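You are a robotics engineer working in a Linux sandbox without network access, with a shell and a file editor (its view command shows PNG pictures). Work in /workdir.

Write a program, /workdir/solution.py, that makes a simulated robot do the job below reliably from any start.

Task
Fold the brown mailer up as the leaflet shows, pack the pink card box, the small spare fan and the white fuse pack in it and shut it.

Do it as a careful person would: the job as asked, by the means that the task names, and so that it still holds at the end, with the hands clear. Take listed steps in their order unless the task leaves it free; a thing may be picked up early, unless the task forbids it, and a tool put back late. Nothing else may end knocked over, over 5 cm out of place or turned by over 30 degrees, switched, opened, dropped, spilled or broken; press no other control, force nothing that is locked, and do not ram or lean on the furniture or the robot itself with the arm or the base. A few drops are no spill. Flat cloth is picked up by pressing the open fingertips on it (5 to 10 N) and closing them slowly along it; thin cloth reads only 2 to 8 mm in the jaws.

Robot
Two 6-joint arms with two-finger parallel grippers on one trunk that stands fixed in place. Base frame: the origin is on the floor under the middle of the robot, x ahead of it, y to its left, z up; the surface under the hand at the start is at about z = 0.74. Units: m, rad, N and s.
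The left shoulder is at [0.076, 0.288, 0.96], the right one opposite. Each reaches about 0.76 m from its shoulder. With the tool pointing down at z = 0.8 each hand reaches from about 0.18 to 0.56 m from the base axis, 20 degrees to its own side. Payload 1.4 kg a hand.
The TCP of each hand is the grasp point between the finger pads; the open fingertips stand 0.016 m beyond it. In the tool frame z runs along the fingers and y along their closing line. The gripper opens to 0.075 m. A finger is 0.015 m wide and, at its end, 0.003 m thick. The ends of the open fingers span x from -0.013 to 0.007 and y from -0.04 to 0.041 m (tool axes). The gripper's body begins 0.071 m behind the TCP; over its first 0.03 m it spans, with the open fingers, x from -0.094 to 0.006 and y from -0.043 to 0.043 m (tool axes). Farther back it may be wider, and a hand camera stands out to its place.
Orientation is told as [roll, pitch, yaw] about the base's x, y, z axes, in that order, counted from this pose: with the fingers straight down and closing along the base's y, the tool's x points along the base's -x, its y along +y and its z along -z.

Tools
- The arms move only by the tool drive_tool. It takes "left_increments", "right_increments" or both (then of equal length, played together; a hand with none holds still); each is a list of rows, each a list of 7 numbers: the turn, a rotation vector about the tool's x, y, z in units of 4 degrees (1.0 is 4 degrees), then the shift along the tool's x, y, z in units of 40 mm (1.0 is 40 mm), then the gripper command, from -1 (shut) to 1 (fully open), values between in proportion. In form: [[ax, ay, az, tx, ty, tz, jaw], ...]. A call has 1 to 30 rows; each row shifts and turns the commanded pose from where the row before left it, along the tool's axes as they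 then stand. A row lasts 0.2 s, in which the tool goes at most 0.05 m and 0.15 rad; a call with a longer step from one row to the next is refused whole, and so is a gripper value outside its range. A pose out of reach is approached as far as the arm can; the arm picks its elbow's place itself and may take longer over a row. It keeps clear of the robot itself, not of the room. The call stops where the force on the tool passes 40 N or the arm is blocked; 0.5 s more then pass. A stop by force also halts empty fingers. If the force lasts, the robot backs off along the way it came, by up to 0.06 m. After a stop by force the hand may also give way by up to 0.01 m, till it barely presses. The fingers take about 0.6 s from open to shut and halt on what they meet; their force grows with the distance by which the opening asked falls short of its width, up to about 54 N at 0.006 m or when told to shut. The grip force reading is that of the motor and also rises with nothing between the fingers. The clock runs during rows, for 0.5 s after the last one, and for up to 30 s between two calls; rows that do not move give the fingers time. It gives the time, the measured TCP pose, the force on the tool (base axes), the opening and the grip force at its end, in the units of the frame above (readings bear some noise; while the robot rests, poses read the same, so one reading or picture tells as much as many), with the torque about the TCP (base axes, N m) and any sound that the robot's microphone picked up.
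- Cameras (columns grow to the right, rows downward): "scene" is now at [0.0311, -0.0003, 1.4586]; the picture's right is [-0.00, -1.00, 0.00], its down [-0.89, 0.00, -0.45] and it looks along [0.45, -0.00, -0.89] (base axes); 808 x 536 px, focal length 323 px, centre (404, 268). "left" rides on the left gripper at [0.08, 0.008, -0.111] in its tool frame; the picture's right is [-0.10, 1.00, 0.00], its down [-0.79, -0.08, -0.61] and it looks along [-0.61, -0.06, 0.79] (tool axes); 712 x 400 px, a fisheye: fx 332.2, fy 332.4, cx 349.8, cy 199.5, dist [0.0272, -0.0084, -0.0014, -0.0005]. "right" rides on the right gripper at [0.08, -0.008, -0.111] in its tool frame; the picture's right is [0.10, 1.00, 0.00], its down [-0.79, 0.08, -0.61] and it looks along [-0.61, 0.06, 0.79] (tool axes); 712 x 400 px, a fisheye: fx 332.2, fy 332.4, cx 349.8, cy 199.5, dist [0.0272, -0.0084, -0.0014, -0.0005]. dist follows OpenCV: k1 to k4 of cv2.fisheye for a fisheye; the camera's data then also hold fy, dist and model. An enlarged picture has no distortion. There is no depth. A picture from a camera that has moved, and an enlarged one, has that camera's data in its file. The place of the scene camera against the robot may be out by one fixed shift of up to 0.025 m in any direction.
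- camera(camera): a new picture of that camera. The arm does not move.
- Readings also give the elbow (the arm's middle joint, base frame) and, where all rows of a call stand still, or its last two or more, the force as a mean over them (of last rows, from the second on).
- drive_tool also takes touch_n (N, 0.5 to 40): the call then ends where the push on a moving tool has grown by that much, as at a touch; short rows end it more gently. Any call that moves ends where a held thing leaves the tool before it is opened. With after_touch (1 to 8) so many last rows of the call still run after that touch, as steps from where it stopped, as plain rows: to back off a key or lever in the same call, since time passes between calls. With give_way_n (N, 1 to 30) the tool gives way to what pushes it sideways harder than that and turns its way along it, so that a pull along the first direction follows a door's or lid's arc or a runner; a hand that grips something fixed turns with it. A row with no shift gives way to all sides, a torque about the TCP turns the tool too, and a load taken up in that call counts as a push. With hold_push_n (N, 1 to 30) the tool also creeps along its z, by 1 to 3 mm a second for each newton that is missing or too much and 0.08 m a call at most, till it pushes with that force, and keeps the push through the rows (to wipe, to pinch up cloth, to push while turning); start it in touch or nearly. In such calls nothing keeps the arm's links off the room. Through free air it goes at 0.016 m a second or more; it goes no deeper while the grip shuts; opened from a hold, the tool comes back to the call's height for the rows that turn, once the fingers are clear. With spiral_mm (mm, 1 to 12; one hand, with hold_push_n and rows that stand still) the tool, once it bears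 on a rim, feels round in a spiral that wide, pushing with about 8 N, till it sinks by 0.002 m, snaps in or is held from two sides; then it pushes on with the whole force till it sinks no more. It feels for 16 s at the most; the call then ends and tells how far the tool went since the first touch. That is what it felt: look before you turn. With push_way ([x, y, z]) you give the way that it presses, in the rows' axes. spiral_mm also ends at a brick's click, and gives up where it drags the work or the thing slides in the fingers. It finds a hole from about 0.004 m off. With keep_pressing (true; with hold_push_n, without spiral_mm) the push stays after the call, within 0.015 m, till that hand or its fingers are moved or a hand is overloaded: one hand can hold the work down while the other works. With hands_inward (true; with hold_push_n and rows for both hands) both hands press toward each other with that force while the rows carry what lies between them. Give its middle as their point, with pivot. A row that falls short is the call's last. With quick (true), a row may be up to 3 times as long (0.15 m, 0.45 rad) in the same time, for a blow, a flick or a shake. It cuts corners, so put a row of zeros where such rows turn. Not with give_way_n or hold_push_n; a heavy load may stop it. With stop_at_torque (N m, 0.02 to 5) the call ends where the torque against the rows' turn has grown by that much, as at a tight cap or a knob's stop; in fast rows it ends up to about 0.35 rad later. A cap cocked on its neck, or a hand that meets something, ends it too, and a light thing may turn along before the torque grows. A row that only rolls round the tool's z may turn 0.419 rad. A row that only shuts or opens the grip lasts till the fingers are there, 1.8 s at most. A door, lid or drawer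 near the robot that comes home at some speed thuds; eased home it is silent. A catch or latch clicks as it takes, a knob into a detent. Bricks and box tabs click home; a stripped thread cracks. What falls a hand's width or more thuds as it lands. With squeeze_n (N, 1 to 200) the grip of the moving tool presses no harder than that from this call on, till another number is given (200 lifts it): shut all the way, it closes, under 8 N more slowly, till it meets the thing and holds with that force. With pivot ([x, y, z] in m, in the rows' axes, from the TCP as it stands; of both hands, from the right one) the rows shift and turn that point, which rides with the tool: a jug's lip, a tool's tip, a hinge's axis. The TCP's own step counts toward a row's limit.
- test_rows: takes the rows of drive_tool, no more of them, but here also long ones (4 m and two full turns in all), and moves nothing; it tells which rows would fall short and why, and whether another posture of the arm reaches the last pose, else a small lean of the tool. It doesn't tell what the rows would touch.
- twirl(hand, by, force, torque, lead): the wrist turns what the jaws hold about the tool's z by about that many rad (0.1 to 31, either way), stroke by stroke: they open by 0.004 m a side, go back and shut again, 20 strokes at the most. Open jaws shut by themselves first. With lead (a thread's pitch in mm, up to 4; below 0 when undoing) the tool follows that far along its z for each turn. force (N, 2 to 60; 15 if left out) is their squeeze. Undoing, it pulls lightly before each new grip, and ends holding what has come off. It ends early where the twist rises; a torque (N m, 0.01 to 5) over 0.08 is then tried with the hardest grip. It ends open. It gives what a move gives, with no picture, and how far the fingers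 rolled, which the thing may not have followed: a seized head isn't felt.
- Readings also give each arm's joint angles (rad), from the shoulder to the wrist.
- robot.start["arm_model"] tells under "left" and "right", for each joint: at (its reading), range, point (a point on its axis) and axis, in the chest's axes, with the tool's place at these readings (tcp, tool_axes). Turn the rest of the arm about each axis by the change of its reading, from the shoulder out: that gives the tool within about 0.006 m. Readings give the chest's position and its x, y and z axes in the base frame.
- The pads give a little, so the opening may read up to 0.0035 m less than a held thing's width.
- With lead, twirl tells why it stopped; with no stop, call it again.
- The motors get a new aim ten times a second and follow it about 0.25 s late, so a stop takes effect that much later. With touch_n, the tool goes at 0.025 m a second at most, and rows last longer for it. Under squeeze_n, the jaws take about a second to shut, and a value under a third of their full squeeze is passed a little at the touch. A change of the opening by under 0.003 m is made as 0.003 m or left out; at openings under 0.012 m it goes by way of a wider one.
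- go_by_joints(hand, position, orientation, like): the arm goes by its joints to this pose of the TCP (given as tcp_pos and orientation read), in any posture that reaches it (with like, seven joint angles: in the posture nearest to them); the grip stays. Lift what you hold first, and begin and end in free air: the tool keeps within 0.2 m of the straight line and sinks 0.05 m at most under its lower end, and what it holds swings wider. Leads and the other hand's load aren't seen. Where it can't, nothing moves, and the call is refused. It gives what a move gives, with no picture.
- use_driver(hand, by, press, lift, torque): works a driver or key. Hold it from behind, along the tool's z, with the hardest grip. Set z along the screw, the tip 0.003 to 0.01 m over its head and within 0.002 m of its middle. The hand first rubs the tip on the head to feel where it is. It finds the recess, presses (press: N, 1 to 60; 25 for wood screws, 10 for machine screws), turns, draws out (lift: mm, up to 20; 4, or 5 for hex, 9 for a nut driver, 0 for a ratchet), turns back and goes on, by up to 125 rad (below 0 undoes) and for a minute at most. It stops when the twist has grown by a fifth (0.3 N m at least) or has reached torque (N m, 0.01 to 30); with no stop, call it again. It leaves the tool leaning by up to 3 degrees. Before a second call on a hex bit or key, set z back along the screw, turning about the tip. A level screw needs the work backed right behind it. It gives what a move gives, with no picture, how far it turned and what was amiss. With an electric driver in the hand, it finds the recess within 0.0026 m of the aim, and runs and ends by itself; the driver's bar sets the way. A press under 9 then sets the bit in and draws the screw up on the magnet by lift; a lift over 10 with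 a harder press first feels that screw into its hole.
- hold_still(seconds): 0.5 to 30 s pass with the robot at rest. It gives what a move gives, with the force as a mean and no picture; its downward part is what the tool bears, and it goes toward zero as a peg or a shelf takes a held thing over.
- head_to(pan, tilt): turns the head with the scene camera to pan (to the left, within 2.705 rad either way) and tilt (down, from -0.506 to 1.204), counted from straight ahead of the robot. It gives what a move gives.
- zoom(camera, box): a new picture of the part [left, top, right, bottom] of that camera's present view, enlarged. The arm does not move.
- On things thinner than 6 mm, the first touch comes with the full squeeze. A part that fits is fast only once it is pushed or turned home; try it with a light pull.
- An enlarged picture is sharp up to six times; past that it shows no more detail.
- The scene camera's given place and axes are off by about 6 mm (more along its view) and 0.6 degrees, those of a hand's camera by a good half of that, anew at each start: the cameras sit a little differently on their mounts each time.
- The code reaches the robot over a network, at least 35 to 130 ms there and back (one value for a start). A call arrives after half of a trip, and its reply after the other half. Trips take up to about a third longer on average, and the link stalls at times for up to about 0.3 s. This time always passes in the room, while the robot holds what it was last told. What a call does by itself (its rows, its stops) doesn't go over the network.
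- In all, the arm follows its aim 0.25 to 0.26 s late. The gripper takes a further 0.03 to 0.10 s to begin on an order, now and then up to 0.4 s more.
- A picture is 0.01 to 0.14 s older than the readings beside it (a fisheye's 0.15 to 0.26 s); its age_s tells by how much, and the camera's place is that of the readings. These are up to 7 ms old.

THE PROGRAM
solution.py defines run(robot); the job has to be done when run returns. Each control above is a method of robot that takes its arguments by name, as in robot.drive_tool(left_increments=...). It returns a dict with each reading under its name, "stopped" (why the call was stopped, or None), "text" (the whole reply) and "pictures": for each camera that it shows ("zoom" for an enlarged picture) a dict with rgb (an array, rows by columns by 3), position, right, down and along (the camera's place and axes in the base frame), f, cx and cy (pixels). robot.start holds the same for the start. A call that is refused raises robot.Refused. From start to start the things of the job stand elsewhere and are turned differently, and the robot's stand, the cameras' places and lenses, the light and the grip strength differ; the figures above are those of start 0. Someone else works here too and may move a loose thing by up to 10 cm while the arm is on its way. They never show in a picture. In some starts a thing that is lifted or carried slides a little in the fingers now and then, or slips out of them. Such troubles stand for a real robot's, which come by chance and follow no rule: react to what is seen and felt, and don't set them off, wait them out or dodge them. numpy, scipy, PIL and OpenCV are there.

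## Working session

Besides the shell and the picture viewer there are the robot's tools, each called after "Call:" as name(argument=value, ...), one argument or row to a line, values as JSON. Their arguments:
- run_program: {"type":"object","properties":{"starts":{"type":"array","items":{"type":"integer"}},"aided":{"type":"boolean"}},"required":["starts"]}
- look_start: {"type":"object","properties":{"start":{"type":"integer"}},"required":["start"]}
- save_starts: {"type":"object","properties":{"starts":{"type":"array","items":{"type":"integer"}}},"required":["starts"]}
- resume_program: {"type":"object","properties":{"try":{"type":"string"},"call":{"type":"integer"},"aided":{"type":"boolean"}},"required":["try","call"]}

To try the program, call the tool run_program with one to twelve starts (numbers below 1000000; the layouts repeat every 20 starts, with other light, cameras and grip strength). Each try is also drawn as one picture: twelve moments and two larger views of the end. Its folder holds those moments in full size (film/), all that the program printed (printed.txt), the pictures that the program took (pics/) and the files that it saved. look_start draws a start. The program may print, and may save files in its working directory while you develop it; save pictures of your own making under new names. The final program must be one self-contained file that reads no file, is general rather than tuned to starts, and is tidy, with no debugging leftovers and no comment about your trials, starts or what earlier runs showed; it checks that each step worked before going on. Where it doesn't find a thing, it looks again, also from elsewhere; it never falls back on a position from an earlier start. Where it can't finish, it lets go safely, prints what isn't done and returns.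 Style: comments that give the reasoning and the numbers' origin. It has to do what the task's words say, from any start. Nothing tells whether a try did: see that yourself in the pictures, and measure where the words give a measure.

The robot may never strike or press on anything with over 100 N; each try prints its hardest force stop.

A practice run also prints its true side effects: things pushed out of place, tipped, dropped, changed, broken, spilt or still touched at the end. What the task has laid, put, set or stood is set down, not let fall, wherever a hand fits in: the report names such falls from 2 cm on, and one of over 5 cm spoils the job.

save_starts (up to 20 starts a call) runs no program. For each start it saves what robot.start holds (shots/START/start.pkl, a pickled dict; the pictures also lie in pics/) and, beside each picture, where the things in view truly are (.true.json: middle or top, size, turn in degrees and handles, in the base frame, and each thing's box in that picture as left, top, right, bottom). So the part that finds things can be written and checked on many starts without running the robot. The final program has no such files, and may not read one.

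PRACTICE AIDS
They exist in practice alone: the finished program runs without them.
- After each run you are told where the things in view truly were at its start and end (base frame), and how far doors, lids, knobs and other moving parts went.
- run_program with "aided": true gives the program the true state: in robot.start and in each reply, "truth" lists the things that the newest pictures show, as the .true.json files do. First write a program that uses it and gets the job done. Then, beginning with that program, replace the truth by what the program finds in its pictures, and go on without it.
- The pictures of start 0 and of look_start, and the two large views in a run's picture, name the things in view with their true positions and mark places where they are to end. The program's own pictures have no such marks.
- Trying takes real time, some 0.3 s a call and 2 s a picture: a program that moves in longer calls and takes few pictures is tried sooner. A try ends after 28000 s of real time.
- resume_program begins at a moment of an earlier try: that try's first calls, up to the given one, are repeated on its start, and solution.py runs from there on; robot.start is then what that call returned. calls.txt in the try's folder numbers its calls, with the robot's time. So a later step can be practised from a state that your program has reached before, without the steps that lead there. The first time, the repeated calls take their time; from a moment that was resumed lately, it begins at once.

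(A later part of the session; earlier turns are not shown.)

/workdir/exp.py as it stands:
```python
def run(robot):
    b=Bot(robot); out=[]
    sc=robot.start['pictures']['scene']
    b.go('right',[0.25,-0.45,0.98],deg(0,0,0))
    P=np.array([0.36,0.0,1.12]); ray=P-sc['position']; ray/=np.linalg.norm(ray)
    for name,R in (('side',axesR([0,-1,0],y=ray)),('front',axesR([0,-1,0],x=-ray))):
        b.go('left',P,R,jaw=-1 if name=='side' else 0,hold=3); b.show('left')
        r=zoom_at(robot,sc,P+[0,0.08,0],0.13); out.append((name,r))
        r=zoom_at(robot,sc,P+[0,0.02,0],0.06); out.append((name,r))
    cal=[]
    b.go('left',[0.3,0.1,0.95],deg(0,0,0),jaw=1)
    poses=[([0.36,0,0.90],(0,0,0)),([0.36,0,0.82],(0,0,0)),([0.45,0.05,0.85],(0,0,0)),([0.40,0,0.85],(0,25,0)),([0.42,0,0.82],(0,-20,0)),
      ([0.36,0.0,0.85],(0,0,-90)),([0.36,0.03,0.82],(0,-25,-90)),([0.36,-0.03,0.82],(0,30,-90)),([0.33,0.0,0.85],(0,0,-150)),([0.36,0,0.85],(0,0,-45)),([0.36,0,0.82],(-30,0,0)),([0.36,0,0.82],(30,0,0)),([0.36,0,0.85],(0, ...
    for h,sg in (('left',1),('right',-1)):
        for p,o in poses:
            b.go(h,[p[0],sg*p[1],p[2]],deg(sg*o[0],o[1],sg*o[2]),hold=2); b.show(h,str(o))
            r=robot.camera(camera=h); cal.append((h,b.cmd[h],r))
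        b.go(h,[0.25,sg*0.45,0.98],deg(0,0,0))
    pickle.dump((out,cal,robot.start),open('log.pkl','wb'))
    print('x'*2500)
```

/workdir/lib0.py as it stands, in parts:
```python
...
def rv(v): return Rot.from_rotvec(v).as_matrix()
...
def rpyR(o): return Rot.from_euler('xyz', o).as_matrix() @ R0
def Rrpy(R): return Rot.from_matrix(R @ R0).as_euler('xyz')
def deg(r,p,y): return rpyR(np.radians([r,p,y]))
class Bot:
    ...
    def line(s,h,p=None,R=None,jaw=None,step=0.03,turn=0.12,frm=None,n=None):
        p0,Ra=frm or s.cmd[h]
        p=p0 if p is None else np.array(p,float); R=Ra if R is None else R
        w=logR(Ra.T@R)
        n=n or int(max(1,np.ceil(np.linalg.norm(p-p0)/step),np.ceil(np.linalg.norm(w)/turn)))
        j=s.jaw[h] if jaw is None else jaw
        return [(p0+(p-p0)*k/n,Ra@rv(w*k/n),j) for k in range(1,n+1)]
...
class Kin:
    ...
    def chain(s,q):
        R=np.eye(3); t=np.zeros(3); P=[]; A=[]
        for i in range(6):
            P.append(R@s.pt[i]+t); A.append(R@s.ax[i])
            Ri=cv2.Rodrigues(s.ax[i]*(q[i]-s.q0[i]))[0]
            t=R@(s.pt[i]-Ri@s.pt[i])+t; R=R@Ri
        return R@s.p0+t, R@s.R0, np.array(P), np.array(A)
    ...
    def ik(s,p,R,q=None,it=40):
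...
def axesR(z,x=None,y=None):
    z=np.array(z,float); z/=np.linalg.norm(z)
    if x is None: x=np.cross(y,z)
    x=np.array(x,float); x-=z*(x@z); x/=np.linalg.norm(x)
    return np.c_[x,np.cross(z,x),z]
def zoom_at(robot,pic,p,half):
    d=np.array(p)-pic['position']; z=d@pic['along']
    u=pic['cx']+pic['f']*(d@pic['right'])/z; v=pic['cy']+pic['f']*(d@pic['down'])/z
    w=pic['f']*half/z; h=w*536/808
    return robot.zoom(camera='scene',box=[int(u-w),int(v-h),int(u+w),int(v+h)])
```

Call:
run_program(
  starts=[0],
  aided=true,
)

```text
start 0: the program ran to its end; ended at 94 s after 66 calls; force stops 0; side effects: none; picture: runs/005_start0/film.png
truly, at the start (base frame, m): brown mailer middle [0.323, -0.016, 0.741], turned -94.0 degrees; pink card box middle [0.43, -0.286, 0.748], turned 121.0 degrees; brown mailer inside top [0.327, -0.016, 0.743], turned -94.0 degrees; small spare fan middle [0.427, 0.31, 0.748], turned -158.0 degrees; white fuse pack middle [0.508, -0.228, 0.748], turned 112.0 degrees; brown mailer right inner wall middle [0.311, -0.204, 0.741], turned to -0.0 degrees (shut 90.0, open 0.0); brown mailer left outer wall middle [0.331, 0.104, 0.741], turned to -0.0 degrees (shut 90.0, open 0.0); brown mailer right wall top middle [0.313, -0.171, 0.741], turned to -0.0 degrees (shut 90.0, open 0.0); brown mailer left wall top middle [0.333, 0.138, 0.741], turned to -0.0 degrees (shut 90.0, open 0.0); brown mailer left front ear middle [0.249, 0.096, 0.741], turned to -0.0 degrees (shut 90.0, open 0.0); brown mailer left back ear middle [0.412, 0.086, 0.741], turned to 0.0 degrees (shut 90.0, open 0.0); brown mailer right outer wall middle [0.316, -0.136, 0.741], turned to -0.0 degrees (shut 90.0, open 0.0); brown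 mailer left inner wall middle [0.335, 0.172, 0.741], turned to -0.0 degrees (shut 90.0, open 0.0); brown mailer right back ear middle [0.398, -0.129, 0.741], turned to 0.0 degrees (shut 90.0, open 0.0); brown mailer front wall middle [0.241, -0.011, 0.741], turned to -0.0 degrees (shut 90.0, open 0.0); brown mailer back wall middle [0.406, -0.021, 0.741], turned to -0.0 degrees (shut 90.0, open 0.0)
truly, at the end (base frame, m): brown mailer middle [0.323, -0.016, 0.741], turned -94.0 degrees; pink card box middle [0.43, -0.286, 0.748], turned 121.0 degrees; brown mailer inside top [0.327, -0.016, 0.743], turned -94.0 degrees; small spare fan middle [0.427, 0.31, 0.748], turned -158.0 degrees; white fuse pack middle [0.508, -0.228, 0.748], turned 112.0 degrees; brown mailer right inner wall middle [0.311, -0.204, 0.741], turned to -0.0 degrees (shut 90.0, open 0.0); brown mailer left inner wall middle [0.335, 0.172, 0.741], turned to -0.0 degrees (shut 90.0, open 0.0); brown mailer right wall top middle [0.313, -0.171, 0.741], turned to -0.0 degrees (shut 90.0, open 0.0); brown mailer left wall top middle [0.333, 0.138, 0.741], turned to -0.0 degrees (shut 90.0, open 0.0); brown mailer right outer wall middle [0.316, -0.136, 0.741], turned to -0.0 degrees (shut 90.0, open 0.0); brown mailer right front ear middle [0.235, -0.118, 0.741], turned to -0.0 degrees (shut 90.0, open 0.0); brown mailer left outer wall middle [0.331, 0.104, 0.741], turned to -0.0 degrees (shut 90.0, open 0.0); brown mailer left front ear middle [0.249, 0.096, 0.741], turned to -0.0 degrees (shut 90.0, open 0.0); brown mailer right back ear middle [0.398, -0.129, 0.741], turned to 0.0 degrees (shut 90.0, open 0.0); brown mailer left back ear middle [0.412, 0.086, 0.741], turned to 0.0 degrees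 (shut 90.0, open 0.0)
truly, parts that move: brown mailer right inner wall turns from 90 (shut) to 0 (open) degrees: -0 at the start, -0 to -0 on the way, -0 at the end; brown mailer left outer wall turns from 90 (shut) to 0 (open) degrees: -0 at the start, -0 to -0 on the way, -0 at the end; brown mailer right wall top turns from 90 (shut) to 0 (open) degrees: -0 at the start, -0 to -0 on the way, -0 at the end; brown mailer left wall top turns from 90 (shut) to 0 (open) degrees: -0 at the start, -0 to -0 on the way, -0 at the end; brown mailer left front ear turns from 90 (shut) to 0 (open) degrees: -0 at the start, -0 to -0 on the way, -0 at the end; brown mailer left back ear turns from 90 (shut) to 0 (open) degrees: 0 at the start, 0 to 0 on the way, 0 at the end; brown mailer right outer wall turns from 90 (shut) to 0 (open) degrees: -0 at the start, -0 to -0 on the way, -0 at the end; brown mailer left inner wall turns from 90 (shut) to 0 (open) degrees: -0 at the start, -0 to -0 on the way, -0 at the end
xxxxxxxxxxxxxxxxxxxxxxxxxxxxxxxxxxxxxxxxxxxxxxxxxxxxxxxxxxxxxxxxxxxxxxxxxxxxxxxxxxxxxxxxxxxxxxxxxxxxxxxxxxxxxxxxxxxxxxxxxxxxxxxxxxxxxxxxxxxxxxxxxxxxxxxxxxxxxxxxxxxxxxxxxxxxxxxxxxxxxxxxxxxxxxxxxxxxxxxxxxxxxxxxxxxxxxxxxxxxxxxxxxxxxxxxxxxxxxxxxxxxxxxxxxxxxxxxxxxxxxxxxxxxxxxxxxxxxxxxxxxxxxxxxxxxxxxxxxxxxxxxxxxxxxxxxxxxxxxxxxxxxxxxxxxxxxxxxxxxxxxxxxxxxxxxxxxxxxxxxxxxxxxxxxxxxxxxxxxxxxxxxxxxxxxxxxxxxxxxxxxxxxxxxxxxxxxxxxxxxxxxxxxxxxxxxxxxxxxxxxxxxxxxxxxxxxxxxxxxxxxxxxxxxxxxxxxxxxxxxxxxxxxxxxxxxxxxxxxxxxxxxxxxxxxxxxxxxxxxxxxxxxxxxxxxxxxxxxxxxxxxxxxxxxxxxxxxxxxxxxxxxxxxxxxxxxxxxxxxxxxxxxxxxxxxxxxxxxxxxxxxxxxxxxxxxxxxxxxxxxxxxxxxxxxxxxxxxxxxxxxxxxxxxxxxxxxxxxxxxxxxxxxxxxxxxxxxxxxxxxxxxxxxxxxxxxxxxxxxxxxxxxxxxxxxxxxxxxxxxxxxxxxxxxxxxxxxxxxxxxxxxxxxxxxxxxxxxxxxxxxxxxxxxxxxxxxxxxxxxxxxxxxxxxxxxxxxxxxxxxxxxxxxxxxxxxxxxxxxxxxxxxxxxxxxxxxxxxxxxxxxxxxxxxxxxxxxxxxxxxxxxxxxxxxxxxxxxxxxxxxxxxxxxxxxxxxxxxxxxxxxxxxxxxxxxxxxxxxxxxxxxxxxxxxxxxxxxxxxxxxxxxxxxxxxxxxxxxxxxxxxxxxxxxxxxxxxxxxxxxxxxxxxxxxxxxxxxxxxxxxxxxxxxxxxxxxxxxxxxxxxxxxxxxxxxxxxxxxxxxxxxxxxxxxxxxxxxxxxxxxxxxxxxxxxxxxxxxxxxxxxxxxxxxxxxxxxxxxxxxxxxxxxxxxxxxxxxxxxxxxxxxxxxxxxxxxxxxxxxxxxxxxxxxxxxxxxxxxxxxxxxxxxxxxxxxxxxxxxxxxxxxxxxxxxxxxxxxxxxxxxxxxxxxxxxxxxxxxxxxxxxxxxxxxxxxxxxxxxxxxxxxxxxxxxxxxxxxxxxxxxxxxxxxxxxxxxxxxxxxxxxxxxxxxxxxxxxxxxxxxxxxxxxxxxxxxxxxxxxxxxxxxxxxxxxxxxxxxxxxxxxxxxxxxxxxxxxxxxxxxxxxxxxx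xxxxxxxxxxxxxxxxxxxxxxxxxxxxxxxxxxxxxxxxxxxxxxxxxxxxxxxxxxxxxxxxxxxxxxxxxxxxxxxxxxxxxxxxxxxxxxxxxxxxxxxxxxxxxxxxxxxxxxxxxxxxxxxxxxxxxxxxxxxxxxxxxxxxxxxxxxxxxxxxxxxxxxxxxxxxxxxxxxxxxxxxxxxxxxxxxxxxxxxxxxxxxxxxxxxxxxxxxxxxxxxxxxxxxxxxxxxxxxxxxxxxxxxxxxxxxxxxxxxxxxxxxxxxxxxxxxxxxxxxxxxxxxxxxxxxxxxxxxxxxxxxxxxxxxxxxxxxxxxxxxxxxxxxxxxxxxxxxxxxxxxxxxxxxxxxxxxxxxxxxxxxxxxxxxxxxxxxxxxxxxxxxxxxxxxxxxxxxxxxxxxxxxxxxxxxxxxxxxxxxxxxxxxxxxxxxxxxxxxxxxxxxxxxxxxxxxxxxxxxxxxxxxxxxxxxxxxxxxxxxxxxxxxxxxxxxxxxxxxxxxxxxxxxxxxxxxxxxxxxxxxxxxxxxxxxxxxxxxxxxxxxxxxxxxxxxxxxxxxxxxxxxxxxxxxxxxxxxxxxxxxxxxxxxxxxxxxxxxxxxxxxxxxxxxxxxxxxxxxxxxxxxxxxxxxxxxxxxxxxxxxxxxxxxxxxxxxxxxxxxxxxxxxxxxxxxxxxxxxxxxxxxxxxxxxxxxxxxxxxxxxxxxxxxxxxxxxxxxxxxxxxxxxxxxxxxxxxxxxxxxxxxxxxxxxxxxxxxxxxxxxxxxxxxxxxxxxxxxxxxxxxxxxxxxxxxxxxxxxxxxxxxxxxxxxxxxxxxxxxxxxxxxxxxxxxxxxxxxxxxxxxxxxxxxxxxxxxxxxxxxxxxxxxxxxxxxxxxxxxxxxxxxxxxxxxxxxxxxxxxxxxxxxxxxxxxxxxxxxxxxxxxxxxxxxxxxxxxxxxxxxxxxxxxxxxxxxxxxxxxxxxxxxxxxxxxxxxxxxxxxxxxxxxxxxxxxxxxxxxxxxxxxxxxxxxxxxxxxxxxxxxxxxxxxxxxxxxxxxxxxxxxxxxxxxxxxxxxxxxxxxxxxxxxxxxxxxxxxxxxxxxxxxxxxxxxxxxxxxxxxxxxxxxxxxxxxxxxxxxxxxxxxxxx
```

```bash
cd /workdir; grep -v xxx runs/005_start0/printed.txt | cut -c1-150 | head -40; cat > grip.py <<'E'
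from lib0 import *
out,cal,start=pickle.load(open('runs/005_start0/log.pkl','rb'))
ims=[]
for k,(name,r) in enumerate(out):
    z=r['pictures']['zoom']; p=np.array(r['left_tcp_pos']); R=rpyR(r['left_orientation'])
    S=3000 if k%2==0 else 7000
    zr=(-0.22,0.04) if k%2==0 else (-0.07,0.0414)
    ar=((-0.11,0.09) if name=='side' else (-0.1,0.1)) if k%2==0 else ((-0.055,0.0307) if name=='side' else (-0.043,0.0427))
    a,b_=np.meshgrid(zr[0]+np.arange(780)/S,ar[0]+np.arange(600)/S)
    ax=R[:,0] if name=='side' else R[:,1]
    P=p+a[...,None]*R[:,2]+b_[...,None]*ax-z['position']; d=P@z['along']
    im=cv2.remap(z['rgb'],(z['cx']+z['f']*(P@z['right'])/d).astype('f4'),(z['cy']+z['f']*(P@z['down'])/d).astype('f4'),cv2.INTER_CUBIC)
    im=np.ascontiguousarray((255*(im/255.)**0.6).astype('u1')[:,:,::-1])
    st=2 if k%2==0 else 1
    for c in range(-22,10,st):
        x=int((c/100-zr[0])*S); cv2.line(im,(x,0),(x,8),(0,255,255)); cv2.putText(im,str(c),(x-8,22),0,0.4,(0,255,255))
        y=int((c/100-ar[0])*S); cv2.line(im,(0,y),(8,y),(0,255,255)); cv2.putText(im,str(c),(10,y+4),0,0.4,(0,255,255))
    cv2.circle(im,(int(-zr[0]*S),int(-ar[0]*S)),3,(0,0,255),-1)
    ims.append(im)
cv2.imwrite('pics/a.png',np.vstack([np.hstack(ims[:2]),np.hstack(ims[2:])]))
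E
python3 grip.py
```

```text
 l t 6.3 p [ 0.3589 -0.0008  1.126 ] err mm [-1.1 -0.8  6. ] deg [-0.3 -1.2  0.3] F [-0.3, -0.2, 1.0] op 0.0
 l t 9.7 p [ 0.361  -0.0002  1.1175] err mm [ 1.  -0.2 -2.5] deg [  1.9 -13.6  -0.4] F [1.8, -0.4, -0.4] op 0.038
(0, 0, 0) l t 15.3 p [0.4123 0.008  0.9101] err mm [52.3  8.  10.1] deg [  1.  -14.1  -0.6] F [-3.8, 3.3, -1.3] op 0.075
(0, 0, 0) l t 16.9 p [0.4308 0.005  0.8373] err mm [70.8  5.  17.3] deg [  1.2 -14.2  -0.1] F [0.2, 0.3, 0.5] op 0.075
(0, 0, 0) l t 18.7 p [0.5099 0.0565 0.8793] err mm [59.9  6.5 29.3] deg [  2.2 -14.   -0.1] F [-6.3, 3.3, -1.2] op 0.075
(0, 25, 0) l t 19.5 p [0.5129 0.0476 0.8893] err mm [112.9  47.6  39.3] deg [  0.2 -39.   -0.4] F [-5.1, 2.3, 0.1] op 0.075
(0, -20, 0) l t 21.9 p [0.5406 0.0525 0.8598] err mm [120.6  52.5  39.8] deg [  1.6 -34.9  -0.4] F [2.1, -3.0, -0.2] op 0.075
(0, 0, -90) l t 25.7 p [0.4735 0.0528 0.8553] err mm [113.5  52.8   5.3] deg [  1.  -35.7  -0.2] F [-2.0, 2.3, 0.8] op 0.075
(0, -25, -90) l t 27.6 p [0.4884 0.0849 0.8224] err mm [128.4  54.9   2.4] deg [  2.5 -34.6  -0.7] F [1.3, -0.3, -1.2] op 0.075
(0, 30, -90) l t 30.1 p [0.4893 0.0245 0.8306] err mm [129.3  54.5  10.6] deg [ -0.7 -35.1  -1.2] F [-3.7, 3.4, 0.7] op 0.075
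(0, 0, -150) l t 33.2 p [0.4458 0.0561 0.8311] err mm [115.8  56.1 -18.9] deg [  1.1 -35.4  -1.3] F [2.2, -2.3, -1.7] op 0.075
(0, 0, -45) l t 37.4 p [0.4715 0.0546 0.8563] err mm [111.5  54.6   6.3] deg [  0.1 -36.2  -1.8] F [-3.1, 2.0, -0.2] op 0.075
(-30, 0, 0) l t 40.0 p [0.4907 0.0541 0.8309] err mm [130.7  54.1  10.9] deg [  0.6 -35.8  -1.6] F [1.4, -0.6, 0.9] op 0.075
(30, 0, 0) l t 42.8 p [0.4904 0.0544 0.8334] err mm [130.4  54.4  13.4] deg [ -0.9 -35.6  -1.3] F [-2.4, 4.1, -0.3] op 0.075
(0, 0, 60) l t 45.8 p [0.4701 0.0557 0.8475] err mm [110.1  55.7  -2.5] deg [  1.1 -34.7  -2.1] F [2.7, -2.6, -0.6] op 0.075
(0, 0, 0) l t 48.6 p [0.4419 0.0566 0.8853] err mm [ 81.9  56.6 -14.7] deg [  0.2 -34.6  -1.3] F [-0.2, 0.1, -0.8] op 0.075
(0, 0, 0) r t 56.6 p [0.3622 0.0016 0.9055] err mm [2.2 1.6 5.5] deg [ 1.1  0.1 -0. ] F [-3.3, -3.3, -0.4] op 0.075
(0, 0, 0) r t 58.2 p [0.3608 0.0014 0.8291] err mm [0.8 1.4 9.1] deg [ 1.1 -0.  -0. ] F [0.7, 0.1, 1.0] op 0.075
(0, 0, 0) r t 60.0 p [ 0.4476 -0.0426  0.8572] err mm [-2.4  7.4  7.2] deg [ 1.1 -0.5 -0.4] F [-1.1, 0.1, 1.0] op 0.075
(0, 25, 0) r t 61.0 p [ 0.437  -0.0388  0.8522] err mm [ 37.  -38.8   2.2] deg [ -0.1 -19.4  -0.1] F [3.2, 1.4, 0.6] op 0.075
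(0, -20, 0) r t 63.4 p [ 0.4583 -0.0447  0.8138] err mm [ 38.3 -44.7  -6.2] deg [ -1.  -16.9  -0.2] F [0.0, -0.6, -0.8] op 0.075
(0, 0, -90) r t 67.2 p [ 0.399  -0.0401  0.8387] err mm [ 39.  -40.1 -11.3] deg [  0.2 -19.4  -0.4] F [-0.1, -1.9, -0.5] op 0.075
(0, -25, -90) r t 69.0 p [ 0.4051 -0.0691  0.8024] err mm [ 45.1 -39.1 -17.6] deg [ -0.8 -18.1  -0.1] F [2.4, 1.8, -0.2] op 0.075
(0, 30, -90) r t 71.6 p [ 0.4095 -0.0106  0.8087] err mm [ 49.5 -40.6 -11.3] deg [  1.2 -18.3   0.3] F [3.0, 5.0, 0.4] op 0.075
(0, 0, -150) r t 74.6 p [ 0.369  -0.0405  0.8211] err mm [ 39.  -40.5 -28.9] deg [  0.3 -18.9   0.3] F [0.7, 1.6, 0.3] op 0.075
(0, 0, -45) r t 78.9 p [ 0.3972 -0.0412  0.8371] err mm [ 37.2 -41.2 -12.9] deg [  0.9 -19.3   0.7] F [0.0, 0.9, 0.6] op 0.075
(-30, 0, 0) r t 81.5 p [ 0.4089 -0.0398  0.804 ] err mm [ 48.9 -39.8 -16. ] deg [  0.3 -18.8   0.7] F [1.7, 0.7, -0.5] op 0.075
(30, 0, 0) r t 84.3 p [ 0.4085 -0.0414  0.8112] err mm [ 48.5 -41.4  -8.8] deg [  1.8 -19.    0.3] F [-3.0, -3.6, 0.4] op 0.075
(0, 0, 60) r t 87.3 p [ 0.3983 -0.0412  0.8298] err mm [ 38.3 -41.2 -20.2] deg [ -0.  -18.4   1.1] F [1.2, 1.3, -0.4] op 0.075
(0, 0, 0) r t 90.2 p [ 0.3815 -0.0421  0.8789] err mm [ 21.5 -42.1 -21.1] deg [  1.2 -18.4  -0.4] F [-0.5, -1.6, -0.3] op 0.075Traceback (most recent call last):
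  File "/workdir/grip.py", line 5, in <module>
    z=r['pictures']['zoom']; p=np.array(r['left_tcp_pos']); R=rpyR(r['left_orientation'])
                                        ~^^^^^^^^^^^^^^^^
KeyError: 'left_tcp_pos'
```

View /workdir/pics/a.png

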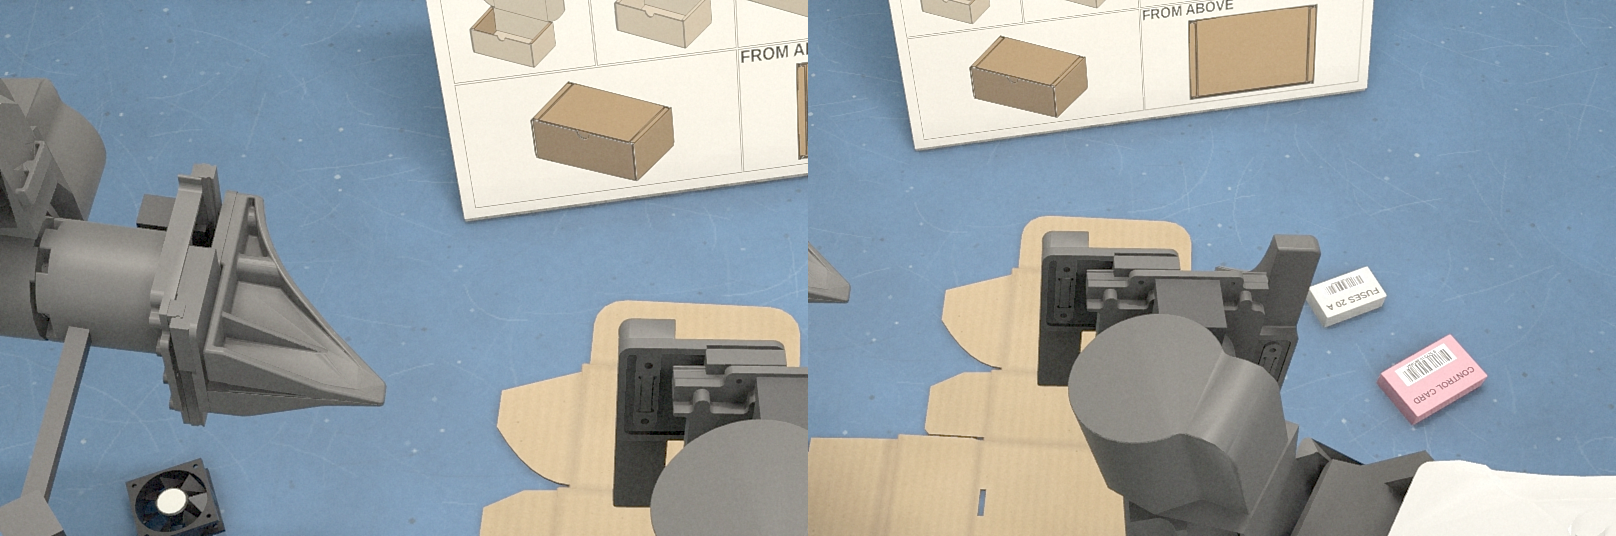

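```bash
cd /workdir; python3 - <<'E'
from lib0 import *
out,cal,start=pickle.load(open('runs/005_start0/log.pkl','rb'))
print(out[0][1].keys()); print(out[0][1]['text'][:300]); print(cal[0][2].keys()); print(cal[0][2]['text'][:200])
E
python3 - <<'E'
import re
s=open('/workdir/grip.py').read()
s=s.replace("p=np.array(r['left_tcp_pos']); R=rpyR(r['left_orientation'])","""p,R=PS[k//2]""")
s=s.replace("ims=[]","""ims=[]
sc=start['pictures']['scene'];P=np.array([0.36,0.0,1.12]); ray=P-sc['position']; ray/=np.linalg.norm(ray)
PS=[(np.array([0.3589,-0.0008,1.126]),rv(np.radians([-0.3,-1.2,0.3]))@axesR([0,-1,0],y=ray)),(np.array([0.361,-0.0002,1.1175]),rv(np.radians([1.9,-13.6,-0.4]))@axesR([0,-1,0],x=-ray))]""")
open('/workdir/grip.py','w').write(s)
E
python3 grip.py
```

```text
dict_keys(['stopped', 'text', '4.34 times; it has an f, cx and cy of its own', 'truth', 'pictures'])
4.34 times; it has an f, cx and cy of its own
dict_keys(['stopped', 'text', 'taken', 'truth', 'pictures'])
taken
```

View /workdir/pics/a.png

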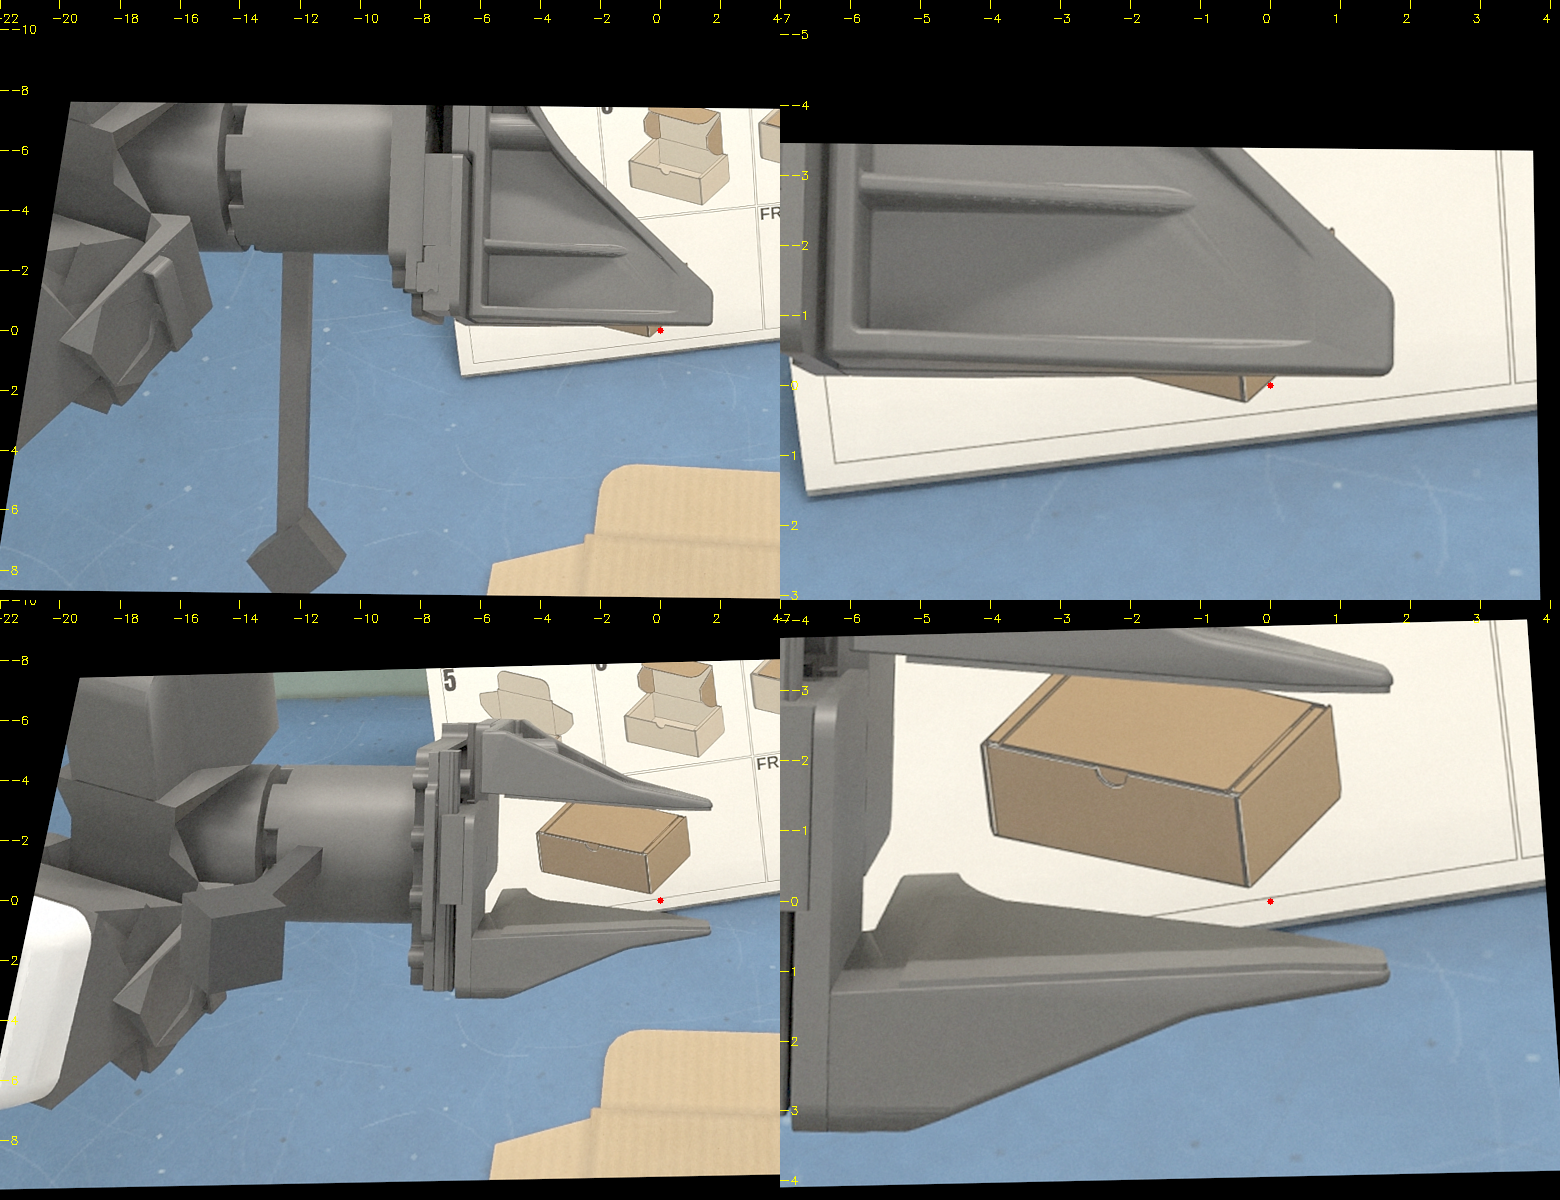

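```bash
cd /workdir
cat > vis0.py <<'E'
from scipy.ndimage import map_coordinates
def project(pic, P):
    d=np.asarray(P)-pic['position']; x=d@pic['right']; y=d@pic['down']; z=d@pic['along']
    if 'dist' in pic:
        r=np.hypot(x,y)+1e-12; t=np.arctan2(r,z); k=pic['dist']; t2=t*t
        s=t*(1+t2*(k[0]+t2*(k[1]+t2*(k[2]+t2*k[3]))))/r
        return np.stack([pic['cx']+pic['f']*x*s, pic['cy']+pic['fy']*y*s],-1)
    z=np.maximum(z,1e-3)
    return np.stack([pic['cx']+pic['f']*x/z, pic['cy']+pic['f']*y/z],-1)
def half_outline():
    a=np.radians(np.linspace(90,0,6)); notch=np.c_[11*np.cos(a),-115+11*np.sin(a)]
    b=np.radians(np.linspace(0,90,6)); corner=np.c_[53+20*np.cos(b),250.5+20*np.sin(b)]
    return np.vstack([notch,[[86,-115],[86,-113],[109.5,-111.3],[133.2,-97],[133.2,-59],[129.7,-55.2],[110,-54.8],[110,-53.3],[152.6,-53.3],[152.6,-49],[220.3,-46.3],[220.3,46.3],[152.6,49],[152.6,53.3],[110,53.3],[110,54.8],[129.7,55.2],[133.2,59],[133.2,97],[109.5,111.3],[86,113],[86,115],[78,115],[78,117.5],[89,119.3],[99.5,124],[116,139],[131.7,160.5],[131.7,190],[78,208],[78,215.3],[73,215.3]],corner,[[0,270.5]]])/1000
def outline():
    h=half_outline(); return np.vstack([h,(h*[-1,1])[::-1][1:-1]])
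def outline_samples(ds=0.004):
    o=outline(); P=[];T=[]
    for a,b in zip(o,np.roll(o,-1,0)):
        L=np.linalg.norm(b-a)
        if L<0.0033: continue
        n=max(1,int((L-0.003)/ds))
        for k in range(n):
            p=a+(b-a)*(k+0.5)/n
            if abs(abs(p[1])-0.054)<0.002 and abs(p[0])<0.136: continue
            if abs(p[0])>0.22 and abs(p[1])<0.013: continue
            P.append(p); T.append((b-a)/L)
    return np.array(P),np.array(T)
def brown(rgb):
    f=cv2.GaussianBlur(rgb.astype('f4'),(0,0),0.8); return f[...,0]-f[...,2]*0.8
def moved(pic,x):
    R=rv(x[3:]); q=dict(pic); q['position']=pic['position']+x[:3]
    for k in ('right','down','along'): q[k]=R@pic[k]
    return q
def edge_search(img,uv,nrm,rng):
    s=np.arange(-rng,rng+0.01,0.5); G=uv[:,None]+nrm[:,None]*s[None,:,None]
    v=map_coordinates(img,[G[...,1],G[...,0]],order=1,mode='nearest')
    g=v[:,:-4]-v[:,4:]; k=np.clip(g.argmax(1),1,g.shape[1]-2); i=np.arange(len(k))
    a,b,c=g[i,k-1],g[i,k],g[i,k+1]; off=np.clip(0.5*(a-c)/np.minimum(a-2*b+c,-1e-6),-1,1)
    return s[k+2]+0.5*off,b
def fit_camera(pic,P,T,ranges=(25,15,8,4,3,3),x=None,off=0.0):
    img=brown(pic['rgb']); x=np.zeros(6) if x is None else x.copy(); H,W=img.shape
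    for rng in ranges:
        c=moved(pic,x); uv=project(c,P); t=project(c,P+T*1e-3)-uv; t/=np.linalg.norm(t,axis=1)[:,None]; n=np.c_[-t[:,1],t[:,0]]
        ok=(uv[:,0]>4)&(uv[:,0]<W-4)&(uv[:,1]>4)&(uv[:,1]<H-4)
        d,g=edge_search(img,uv,n,rng); ok&=g>0.35*np.percentile(g[ok],80)
        J=np.stack([((project(moved(pic,x+1e-5*e),P)-uv)*n).sum(1)/1e-5 for e in np.eye(6)],1)
        dx=np.zeros(6)
        for it in range(8):
            r=d-J@dx; w=ok/(1+(r/(rng/(3+it)))**2)**2
            pr=np.diag([1/0.01**2]*3+[1/0.05**2]*3)*(rng/4)**2
            dx=np.linalg.solve(J.T@(J*w[:,None])+pr,J.T@(w*d)-pr@x)
        x+=dx
    inl=ok&(np.abs(r)<1)
    return x,inl.sum(),np.sqrt(np.mean(r[inl]**2))
def draw(pic,polys,col=(255,0,0),im=None):
    im=pic['rgb'].copy() if im is None else im
    for P in polys:
        Q=np.vstack([np.linspace(a,b,6) for a,b in zip(P,np.roll(P,-1,0))])
        cv2.polylines(im,[np.round(project(pic,Q)*16).astype('i4')],True,col,1,cv2.LINE_AA,4)
    return im
def place(o,c,yaw,z):
    R=np.array([[np.cos(yaw),-np.sin(yaw)],[np.sin(yaw),np.cos(yaw)]]); return np.c_[o@R.T+c,np.full(len(o),z)]
E
cat > t1.py <<'E'
from lib0 import *
exec(open('vis0.py').read())
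out,cal,start=pickle.load(open('runs/005_start0/log.pkl','rb'))
c=np.array([0.3234,-0.016]); yaw=np.radians(-93.55)
P2,T2=outline_samples(); P=place(P2,c,yaw,0.7428); T=place(T2,[0,0],yaw,0)
ims=[]
for h,cmd,r in cal:
    pic=r['pictures'][h]
    x,n,rms=fit_camera(pic,P,T)
    # tool
    sg=1 if h=='left' else -1
    C=np.c_[[-0.10*sg,1,0],[-0.79,-0.08*sg,-0.61],[-0.61,-0.06*sg,0.79]]
    R=np.c_[pic['right'],pic['down'],pic['along']]@np.linalg.inv(C); p=pic['position']-R@[0.08,0.008*sg,-0.111]
    dt=x[:3]+(rv(x[3:])-np.eye(3))@(p-pic['position'])
    print(h[0],np.round(p,2),np.round(np.degrees(Rrpy(R))),n,round(rms,2),'tcp err',np.round(dt*1000,1),'rot',np.round(np.degrees(x[3:]),1))
    ims.append(cv2.resize(draw(moved(pic,x),[place(outline(),c,yaw,0.7428)]),None,fx=0.5,fy=0.5,interpolation=cv2.INTER_AREA))
cv2.imwrite('pics/a.png',np.vstack([np.hstack(ims[i:i+4]) for i in range(12,28,4)])[:,:,::-1])
E
python3 t1.py
```

```text
l [0.41 0.01 0.91] [  1. -14.  -1.] 183 0.33 tcp err [ 0.5  7.2 -0.7] rot [1.9 1.  2.3]
l [0.43 0.   0.84] [  1. -14.  -0.] 187 0.34 tcp err [-1.1  6.7 -1. ] rot [1.7 1.  2. ]
l [0.51 0.06 0.88] [  2. -14.  -0.] 112 0.35 tcp err [-0.   7.4 -4. ] rot [0.8 2.5 1.5]
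l [0.51 0.05 0.89] [  0. -14.  -0.] 23 0.42 tcp err [-1.8  0.1 -1.1] rot [ 0.6 -1.  -0. ]
l [0.54 0.05 0.86] [  3. -55.  -2.] 43 0.23 tcp err [10.5 -1.   3.9] rot [-1.4  0.3  1.3]
l [0.47 0.05 0.86] [ 36.   1. -90.] 145 0.36 tcp err [-0.6 11.7 -3.4] rot [0.8 1.3 1.7]
l [0.49 0.09 0.82] [  37.  -18. -104.] 216 0.34 tcp err [-2.6 10.5 -8. ] rot [0.3 2.9 1.5]
l [0.49 0.03 0.83] [ 39.  24. -73.] 101 0.33 tcp err [-1.6 13.2 -6.4] rot [2.9 1.6 1.4]
l [0.45 0.06 0.83] [  18.   31. -146.] 177 0.32 tcp err [ 1.6 11.  -4.6] rot [1.2 1.8 1.6]
l [0.47 0.06 0.86] [ 28. -24. -53.] 152 0.33 tcp err [-2.6  7.  -3.7] rot [1.  1.6 1.5]
l [0.49 0.05 0.83] [-29. -36.  -2.] 119 0.31 tcp err [-0.4  6.  -7.6] rot [0.1 3.  1.3]
l [0.49 0.05 0.83] [ 29. -36.  -1.] 74 0.29 tcp err [ 3.1  7.2 -2.4] rot [1.1 0.5 0.9]
l [0.47 0.06 0.85] [-30. -18.  63.] 118 0.34 tcp err [ 0.   4.7 -6.4] rot [1.5 1.6 2.1]
l [0.44 0.06 0.89] [  0. -35.  -1.] 132 0.3 tcp err [ 1.4  9.1 -5.7] rot [0.5 1.7 1.4]
r [0.36 0.   0.91] [ 1. -0. -0.] 229 0.33 tcp err [-8.9  3.7  1.4] rot [ 1.9 -0.7 -1.4]
r [0.36 0.   0.83] [ 1. -0. -0.] 215 0.27 tcp err [-8.1  2.6  1.3] rot [ 1.9 -0.6 -1.4]
r [ 0.45 -0.04  0.86] [ 1. -1. -0.] 165 0.38 tcp err [-8.1  3.7  1.3] rot [ 1.7 -0.5 -1.2]
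r [ 0.44 -0.04  0.85] [ 0.  5. -0.] 186 0.35 tcp err [-2.1  4.   5.6] rot [ 1.9 -1.8 -1.6]
r [ 0.46 -0.04  0.81] [ -1. -37.   0.] 159 0.35 tcp err [-8.9  0.3 -0.8] rot [ 2.4 -0.7 -0.3]
r [ 0.4  -0.04  0.84] [-19.  -0.  90.] 158 0.27 tcp err [-2.4 -2.9 -0.1] rot [ 2.3 -0.2 -0.9]
r [ 0.4  -0.07  0.8 ] [-20. -23.  98.] 178 0.25 tcp err [-1.5 -2.8  2.2] rot [ 1.8 -0.5 -0.2]
r [ 0.41 -0.01  0.81] [-21.  27.  80.] 131 0.38 tcp err [-0.6  2.1  0.8] rot [ 3.7 -1.6 -1.7]
r [ 0.37 -0.04  0.82] [-10.  16. 149.] 175 0.27 tcp err [-1.1  1.1  3.8] rot [ 2.2 -0.5 -0.7]
r [ 0.4  -0.04  0.84] [-13. -14.  47.] 212 0.33 tcp err [-8.4 -0.3 -0. ] rot [ 2.1 -0.6 -0.6]
r [ 0.41 -0.04  0.8 ] [ 30. -19.   1.] 167 0.31 tcp err [-9.6 -1.3  3.3] rot [ 1.7 -0.9 -0.1]
r [ 0.41 -0.04  0.81] [-28. -19.  -0.] 164 0.32 tcp err [-9.4  3.4 -4.6] rot [ 2.7 -1.1 -1.5]
r [ 0.4  -0.04  0.83] [ 16.  -9. -60.] 199 0.35 tcp err [-7.9  8.7  3.9] rot [ 2.2 -1.  -0.6]
r [ 0.38 -0.04  0.88] [  1. -19.  -1.] 221 0.34 tcp err [-9.9  2.8  1.1] rot [ 2.2 -0.7 -1. ]
```

View /workdir/pics/a.png

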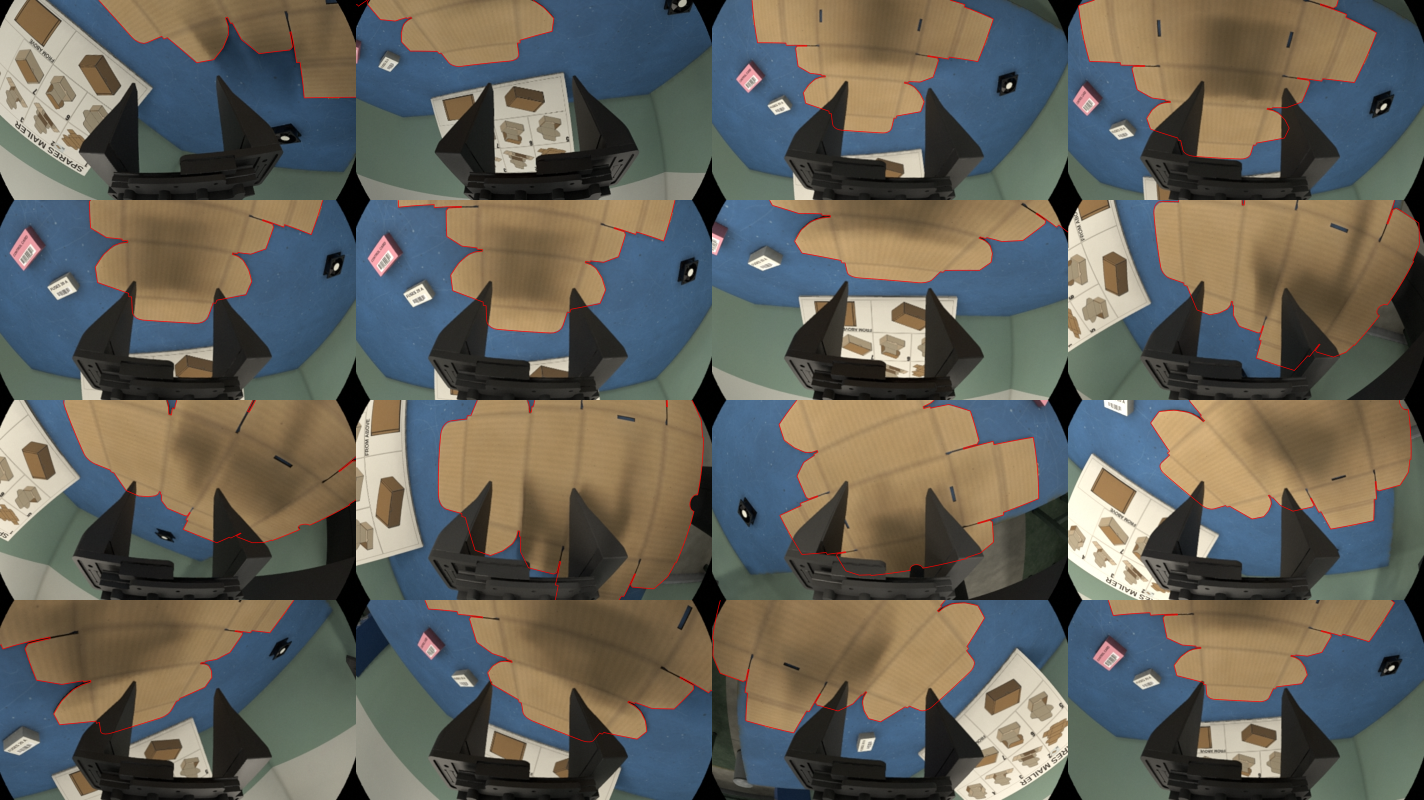

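```bash
cd /workdir; cat > t2.py <<'E'
from lib0 import *
s=pickle.load(open('shots/0/start.pkl','rb'))
K=Kin(s['arm_model']['left'],np.array(s['chest position']))
p,R,P,A=K.chain(np.array([0,0,np.pi/2,0,np.pi/2,0])); print(p,R,P,A,sep='\n')
for z in (0.756,0.80,0.86):
  for yaw in (0,90,180):
    o=f'z{z} yaw{yaw}: '
    for r in (0.25,0.3,0.35,0.4,0.45,0.5,0.55,0.6,0.65):
        ok=[]; q=None
        for a in range(-90,61,5):
            R=rv([0,np.radians(a),0])@deg(0,0,min(yaw,115))
            if yaw==180: p=np.array([0.06+r+0,0.3,z])
            q,e=K.ik([0.06+r,0.3,z],R,q,60)
            if e<1e-3: ok.append(a)
        o+=f' {r}:{min(ok) if ok else None}..{max(ok) if ok else None}'
    print(o)
E
python3 t2.py
```

```text
[0.5653 0.2998 1.2399]
[[ 0.      0.0001  1.    ]
 [ 0.      1.     -0.0001]
 [-1.      0.      0.    ]]
[[0.06   0.2999 0.919 ]
 [0.08   0.2998 0.9599]
 [0.08   0.2999 1.224 ]
 [0.3251 0.2999 1.2839]
 [0.399  0.2999 1.3233]
 [0.4343 0.2999 1.2838]]
[[ 0.      0.     -1.    ]
 [-0.      1.      0.    ]
 [-0.      1.      0.    ]
 [-0.      1.      0.    ]
 [-0.0001 -0.0001  1.    ]
 [-1.      0.0001 -0.    ]]
z0.756 yaw0:  0.25:None..None 0.3:None..None 0.35:-60..30 0.4:-65..20 0.45:-70..10 0.5:-75..-5 0.55:-85..-15 0.6:-90..-30 0.65:-90..-40
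z0.756 yaw90:  0.25:-40..50 0.3:-50..45 0.35:None..None 0.4:-60..25 0.45:-65..15 0.5:-75..5 0.55:-80..-5 0.6:-90..-20 0.65:-90..-30
z0.756 yaw180:  0.25:-35..55 0.3:-45..45 0.35:None..None 0.4:-60..30 0.45:-65..20 0.5:-70..10 0.55:-80..0 0.6:-90..-15 0.65:-90..-25
z0.8 yaw0:  0.25:None..None 0.3:-60..35 0.35:-65..25 0.4:-70..15 0.45:-75..5 0.5:-80..-5 0.55:-85..-15 0.6:-90..-30 0.65:-90..-40
z0.8 yaw90:  0.25:-40..50 0.3:None..None 0.35:-60..30 0.4:-65..25 0.45:-70..15 0.5:-75..5 0.55:-85..-5 0.6:-90..-20 0.65:-90..-30
z0.8 yaw180:  0.25:-35..50 0.3:-50..40 0.35:None..None 0.4:-65..25 0.45:-70..15 0.5:-75..10 0.55:-80..-5 0.6:-90..-15 0.65:-90..-25
z0.86 yaw0:  0.25:-55..40 0.3:-65..30 0.35:-75..20 0.4:-80..10 0.45:-80..0 0.5:-85..-10 0.55:-90..-20 0.6:-90..-30 0.65:-90..-45
z0.86 yaw90:  0.25:-45..40 0.3:-55..30 0.35:-70..25 0.4:-70..15 0.45:-75..10 0.5:-80..0 0.55:-90..-10 0.6:-90..-20 0.65:-90..-35
z0.86 yaw180:  0.25:-40..40 0.3:-50..30 0.35:None..None 0.4:-70..20 0.45:-75..10 0.5:-80..5 0.55:-85..-5 0.6:-90..-15 0.65:-90..-30
```

```bash
cd /workdir; cat > t3.py <<'E'
from lib0 import *
G=[]
for i in range(20):
  s=pickle.load(open(f'shots/{i}/start.pkl','rb'))
  for h in ('left','right'):
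    K=Kin(s['arm_model'][h],np.array([0,0,0.96]))
    p,R,P,A=K.chain(np.array([0,0,np.pi/2,0,np.pi/2,0])); P[:,1]=abs(P[:,1]); p[1]=abs(p[1])
    G.append(np.r_[p,P.ravel(),R.ravel()])
    if i==0: print(h,A,K.lim.T)
G=np.array(G); np.set_printoptions(precision=5)
print(G.mean(0)[:21].reshape(-1,3),G.std(0)[:21].max(),G.mean(0)[21:],G.std(0)[21:].max())
# table edges
exec(open('vis0.py').read())
ims=[]
for i in range(20):
    s=pickle.load(open(f'shots/{i}/start.pkl','rb')); pic=s['pictures']['scene']
    y,x=np.meshgrid(np.arange(0.6,-0.7,-1/300),np.arange(1.0,0.15,-1/300))
    uv=project(pic,np.dstack([x,y,0*x+0.74])).astype('f4')
    im=cv2.remap(pic['rgb'],uv[...,0],uv[...,1],cv2.INTER_LINEAR)
    for xx in (0.3,0.4,0.5,0.6,0.7,0.8): cv2.line(im,(170,int((1-xx)*300)),(190,int((1-xx)*300)),(255,255,0) if xx!=0.4 else (255,0,0))
    cv2.putText(im,str(i),(5,20),0,0.7,(255,255,0),2)
    ims.append(im)
cv2.imwrite('pics/a.png',np.vstack([np.hstack(ims[i:i+4]) for i in range(0,20,4)])[:,:,::-1])
E
python3 t3.py
```

```text
left [[ 0.      0.     -1.    ]
 [-0.      1.      0.    ]
 [-0.      1.      0.    ]
 [-0.      1.      0.    ]
 [-0.0001 -0.0001  1.    ]
 [-1.      0.0001 -0.    ]] [[-2.5831 -1.5359  0.0349 -1.5359  0.0349 -2.0595]
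 [ 3.0194  2.0595  3.0543  1.5359  3.1067  2.0595]]
right [[ 0.      0.      1.    ]
 [ 0.0001  1.      0.    ]
 [ 0.0001  1.      0.    ]
 [ 0.0001  1.      0.    ]
 [ 0.0001 -0.     -1.    ]
 [ 1.     -0.      0.0001]] [[-2.5831 -1.5359  0.0349 -1.5359  0.0349 -2.0595]
 [ 3.0194  2.0595  3.0543  1.5359  3.1067  2.0595]]
[[0.56529 0.29999 1.24001]
 [0.06    0.3     0.9191 ]
 [0.08001 0.29997 0.96   ]
 [0.08001 0.29997 1.224  ]
 [0.325   0.29998 1.284  ]
 [0.399   0.3     1.32349]
 [0.4343  0.3     1.284  ]] 6.0259939345175706e-05 [-0.       0.00002  1.      -0.00001  1.      -0.00002 -1.      -0.00001 -0.     ] 8.024856391467594e-05
```

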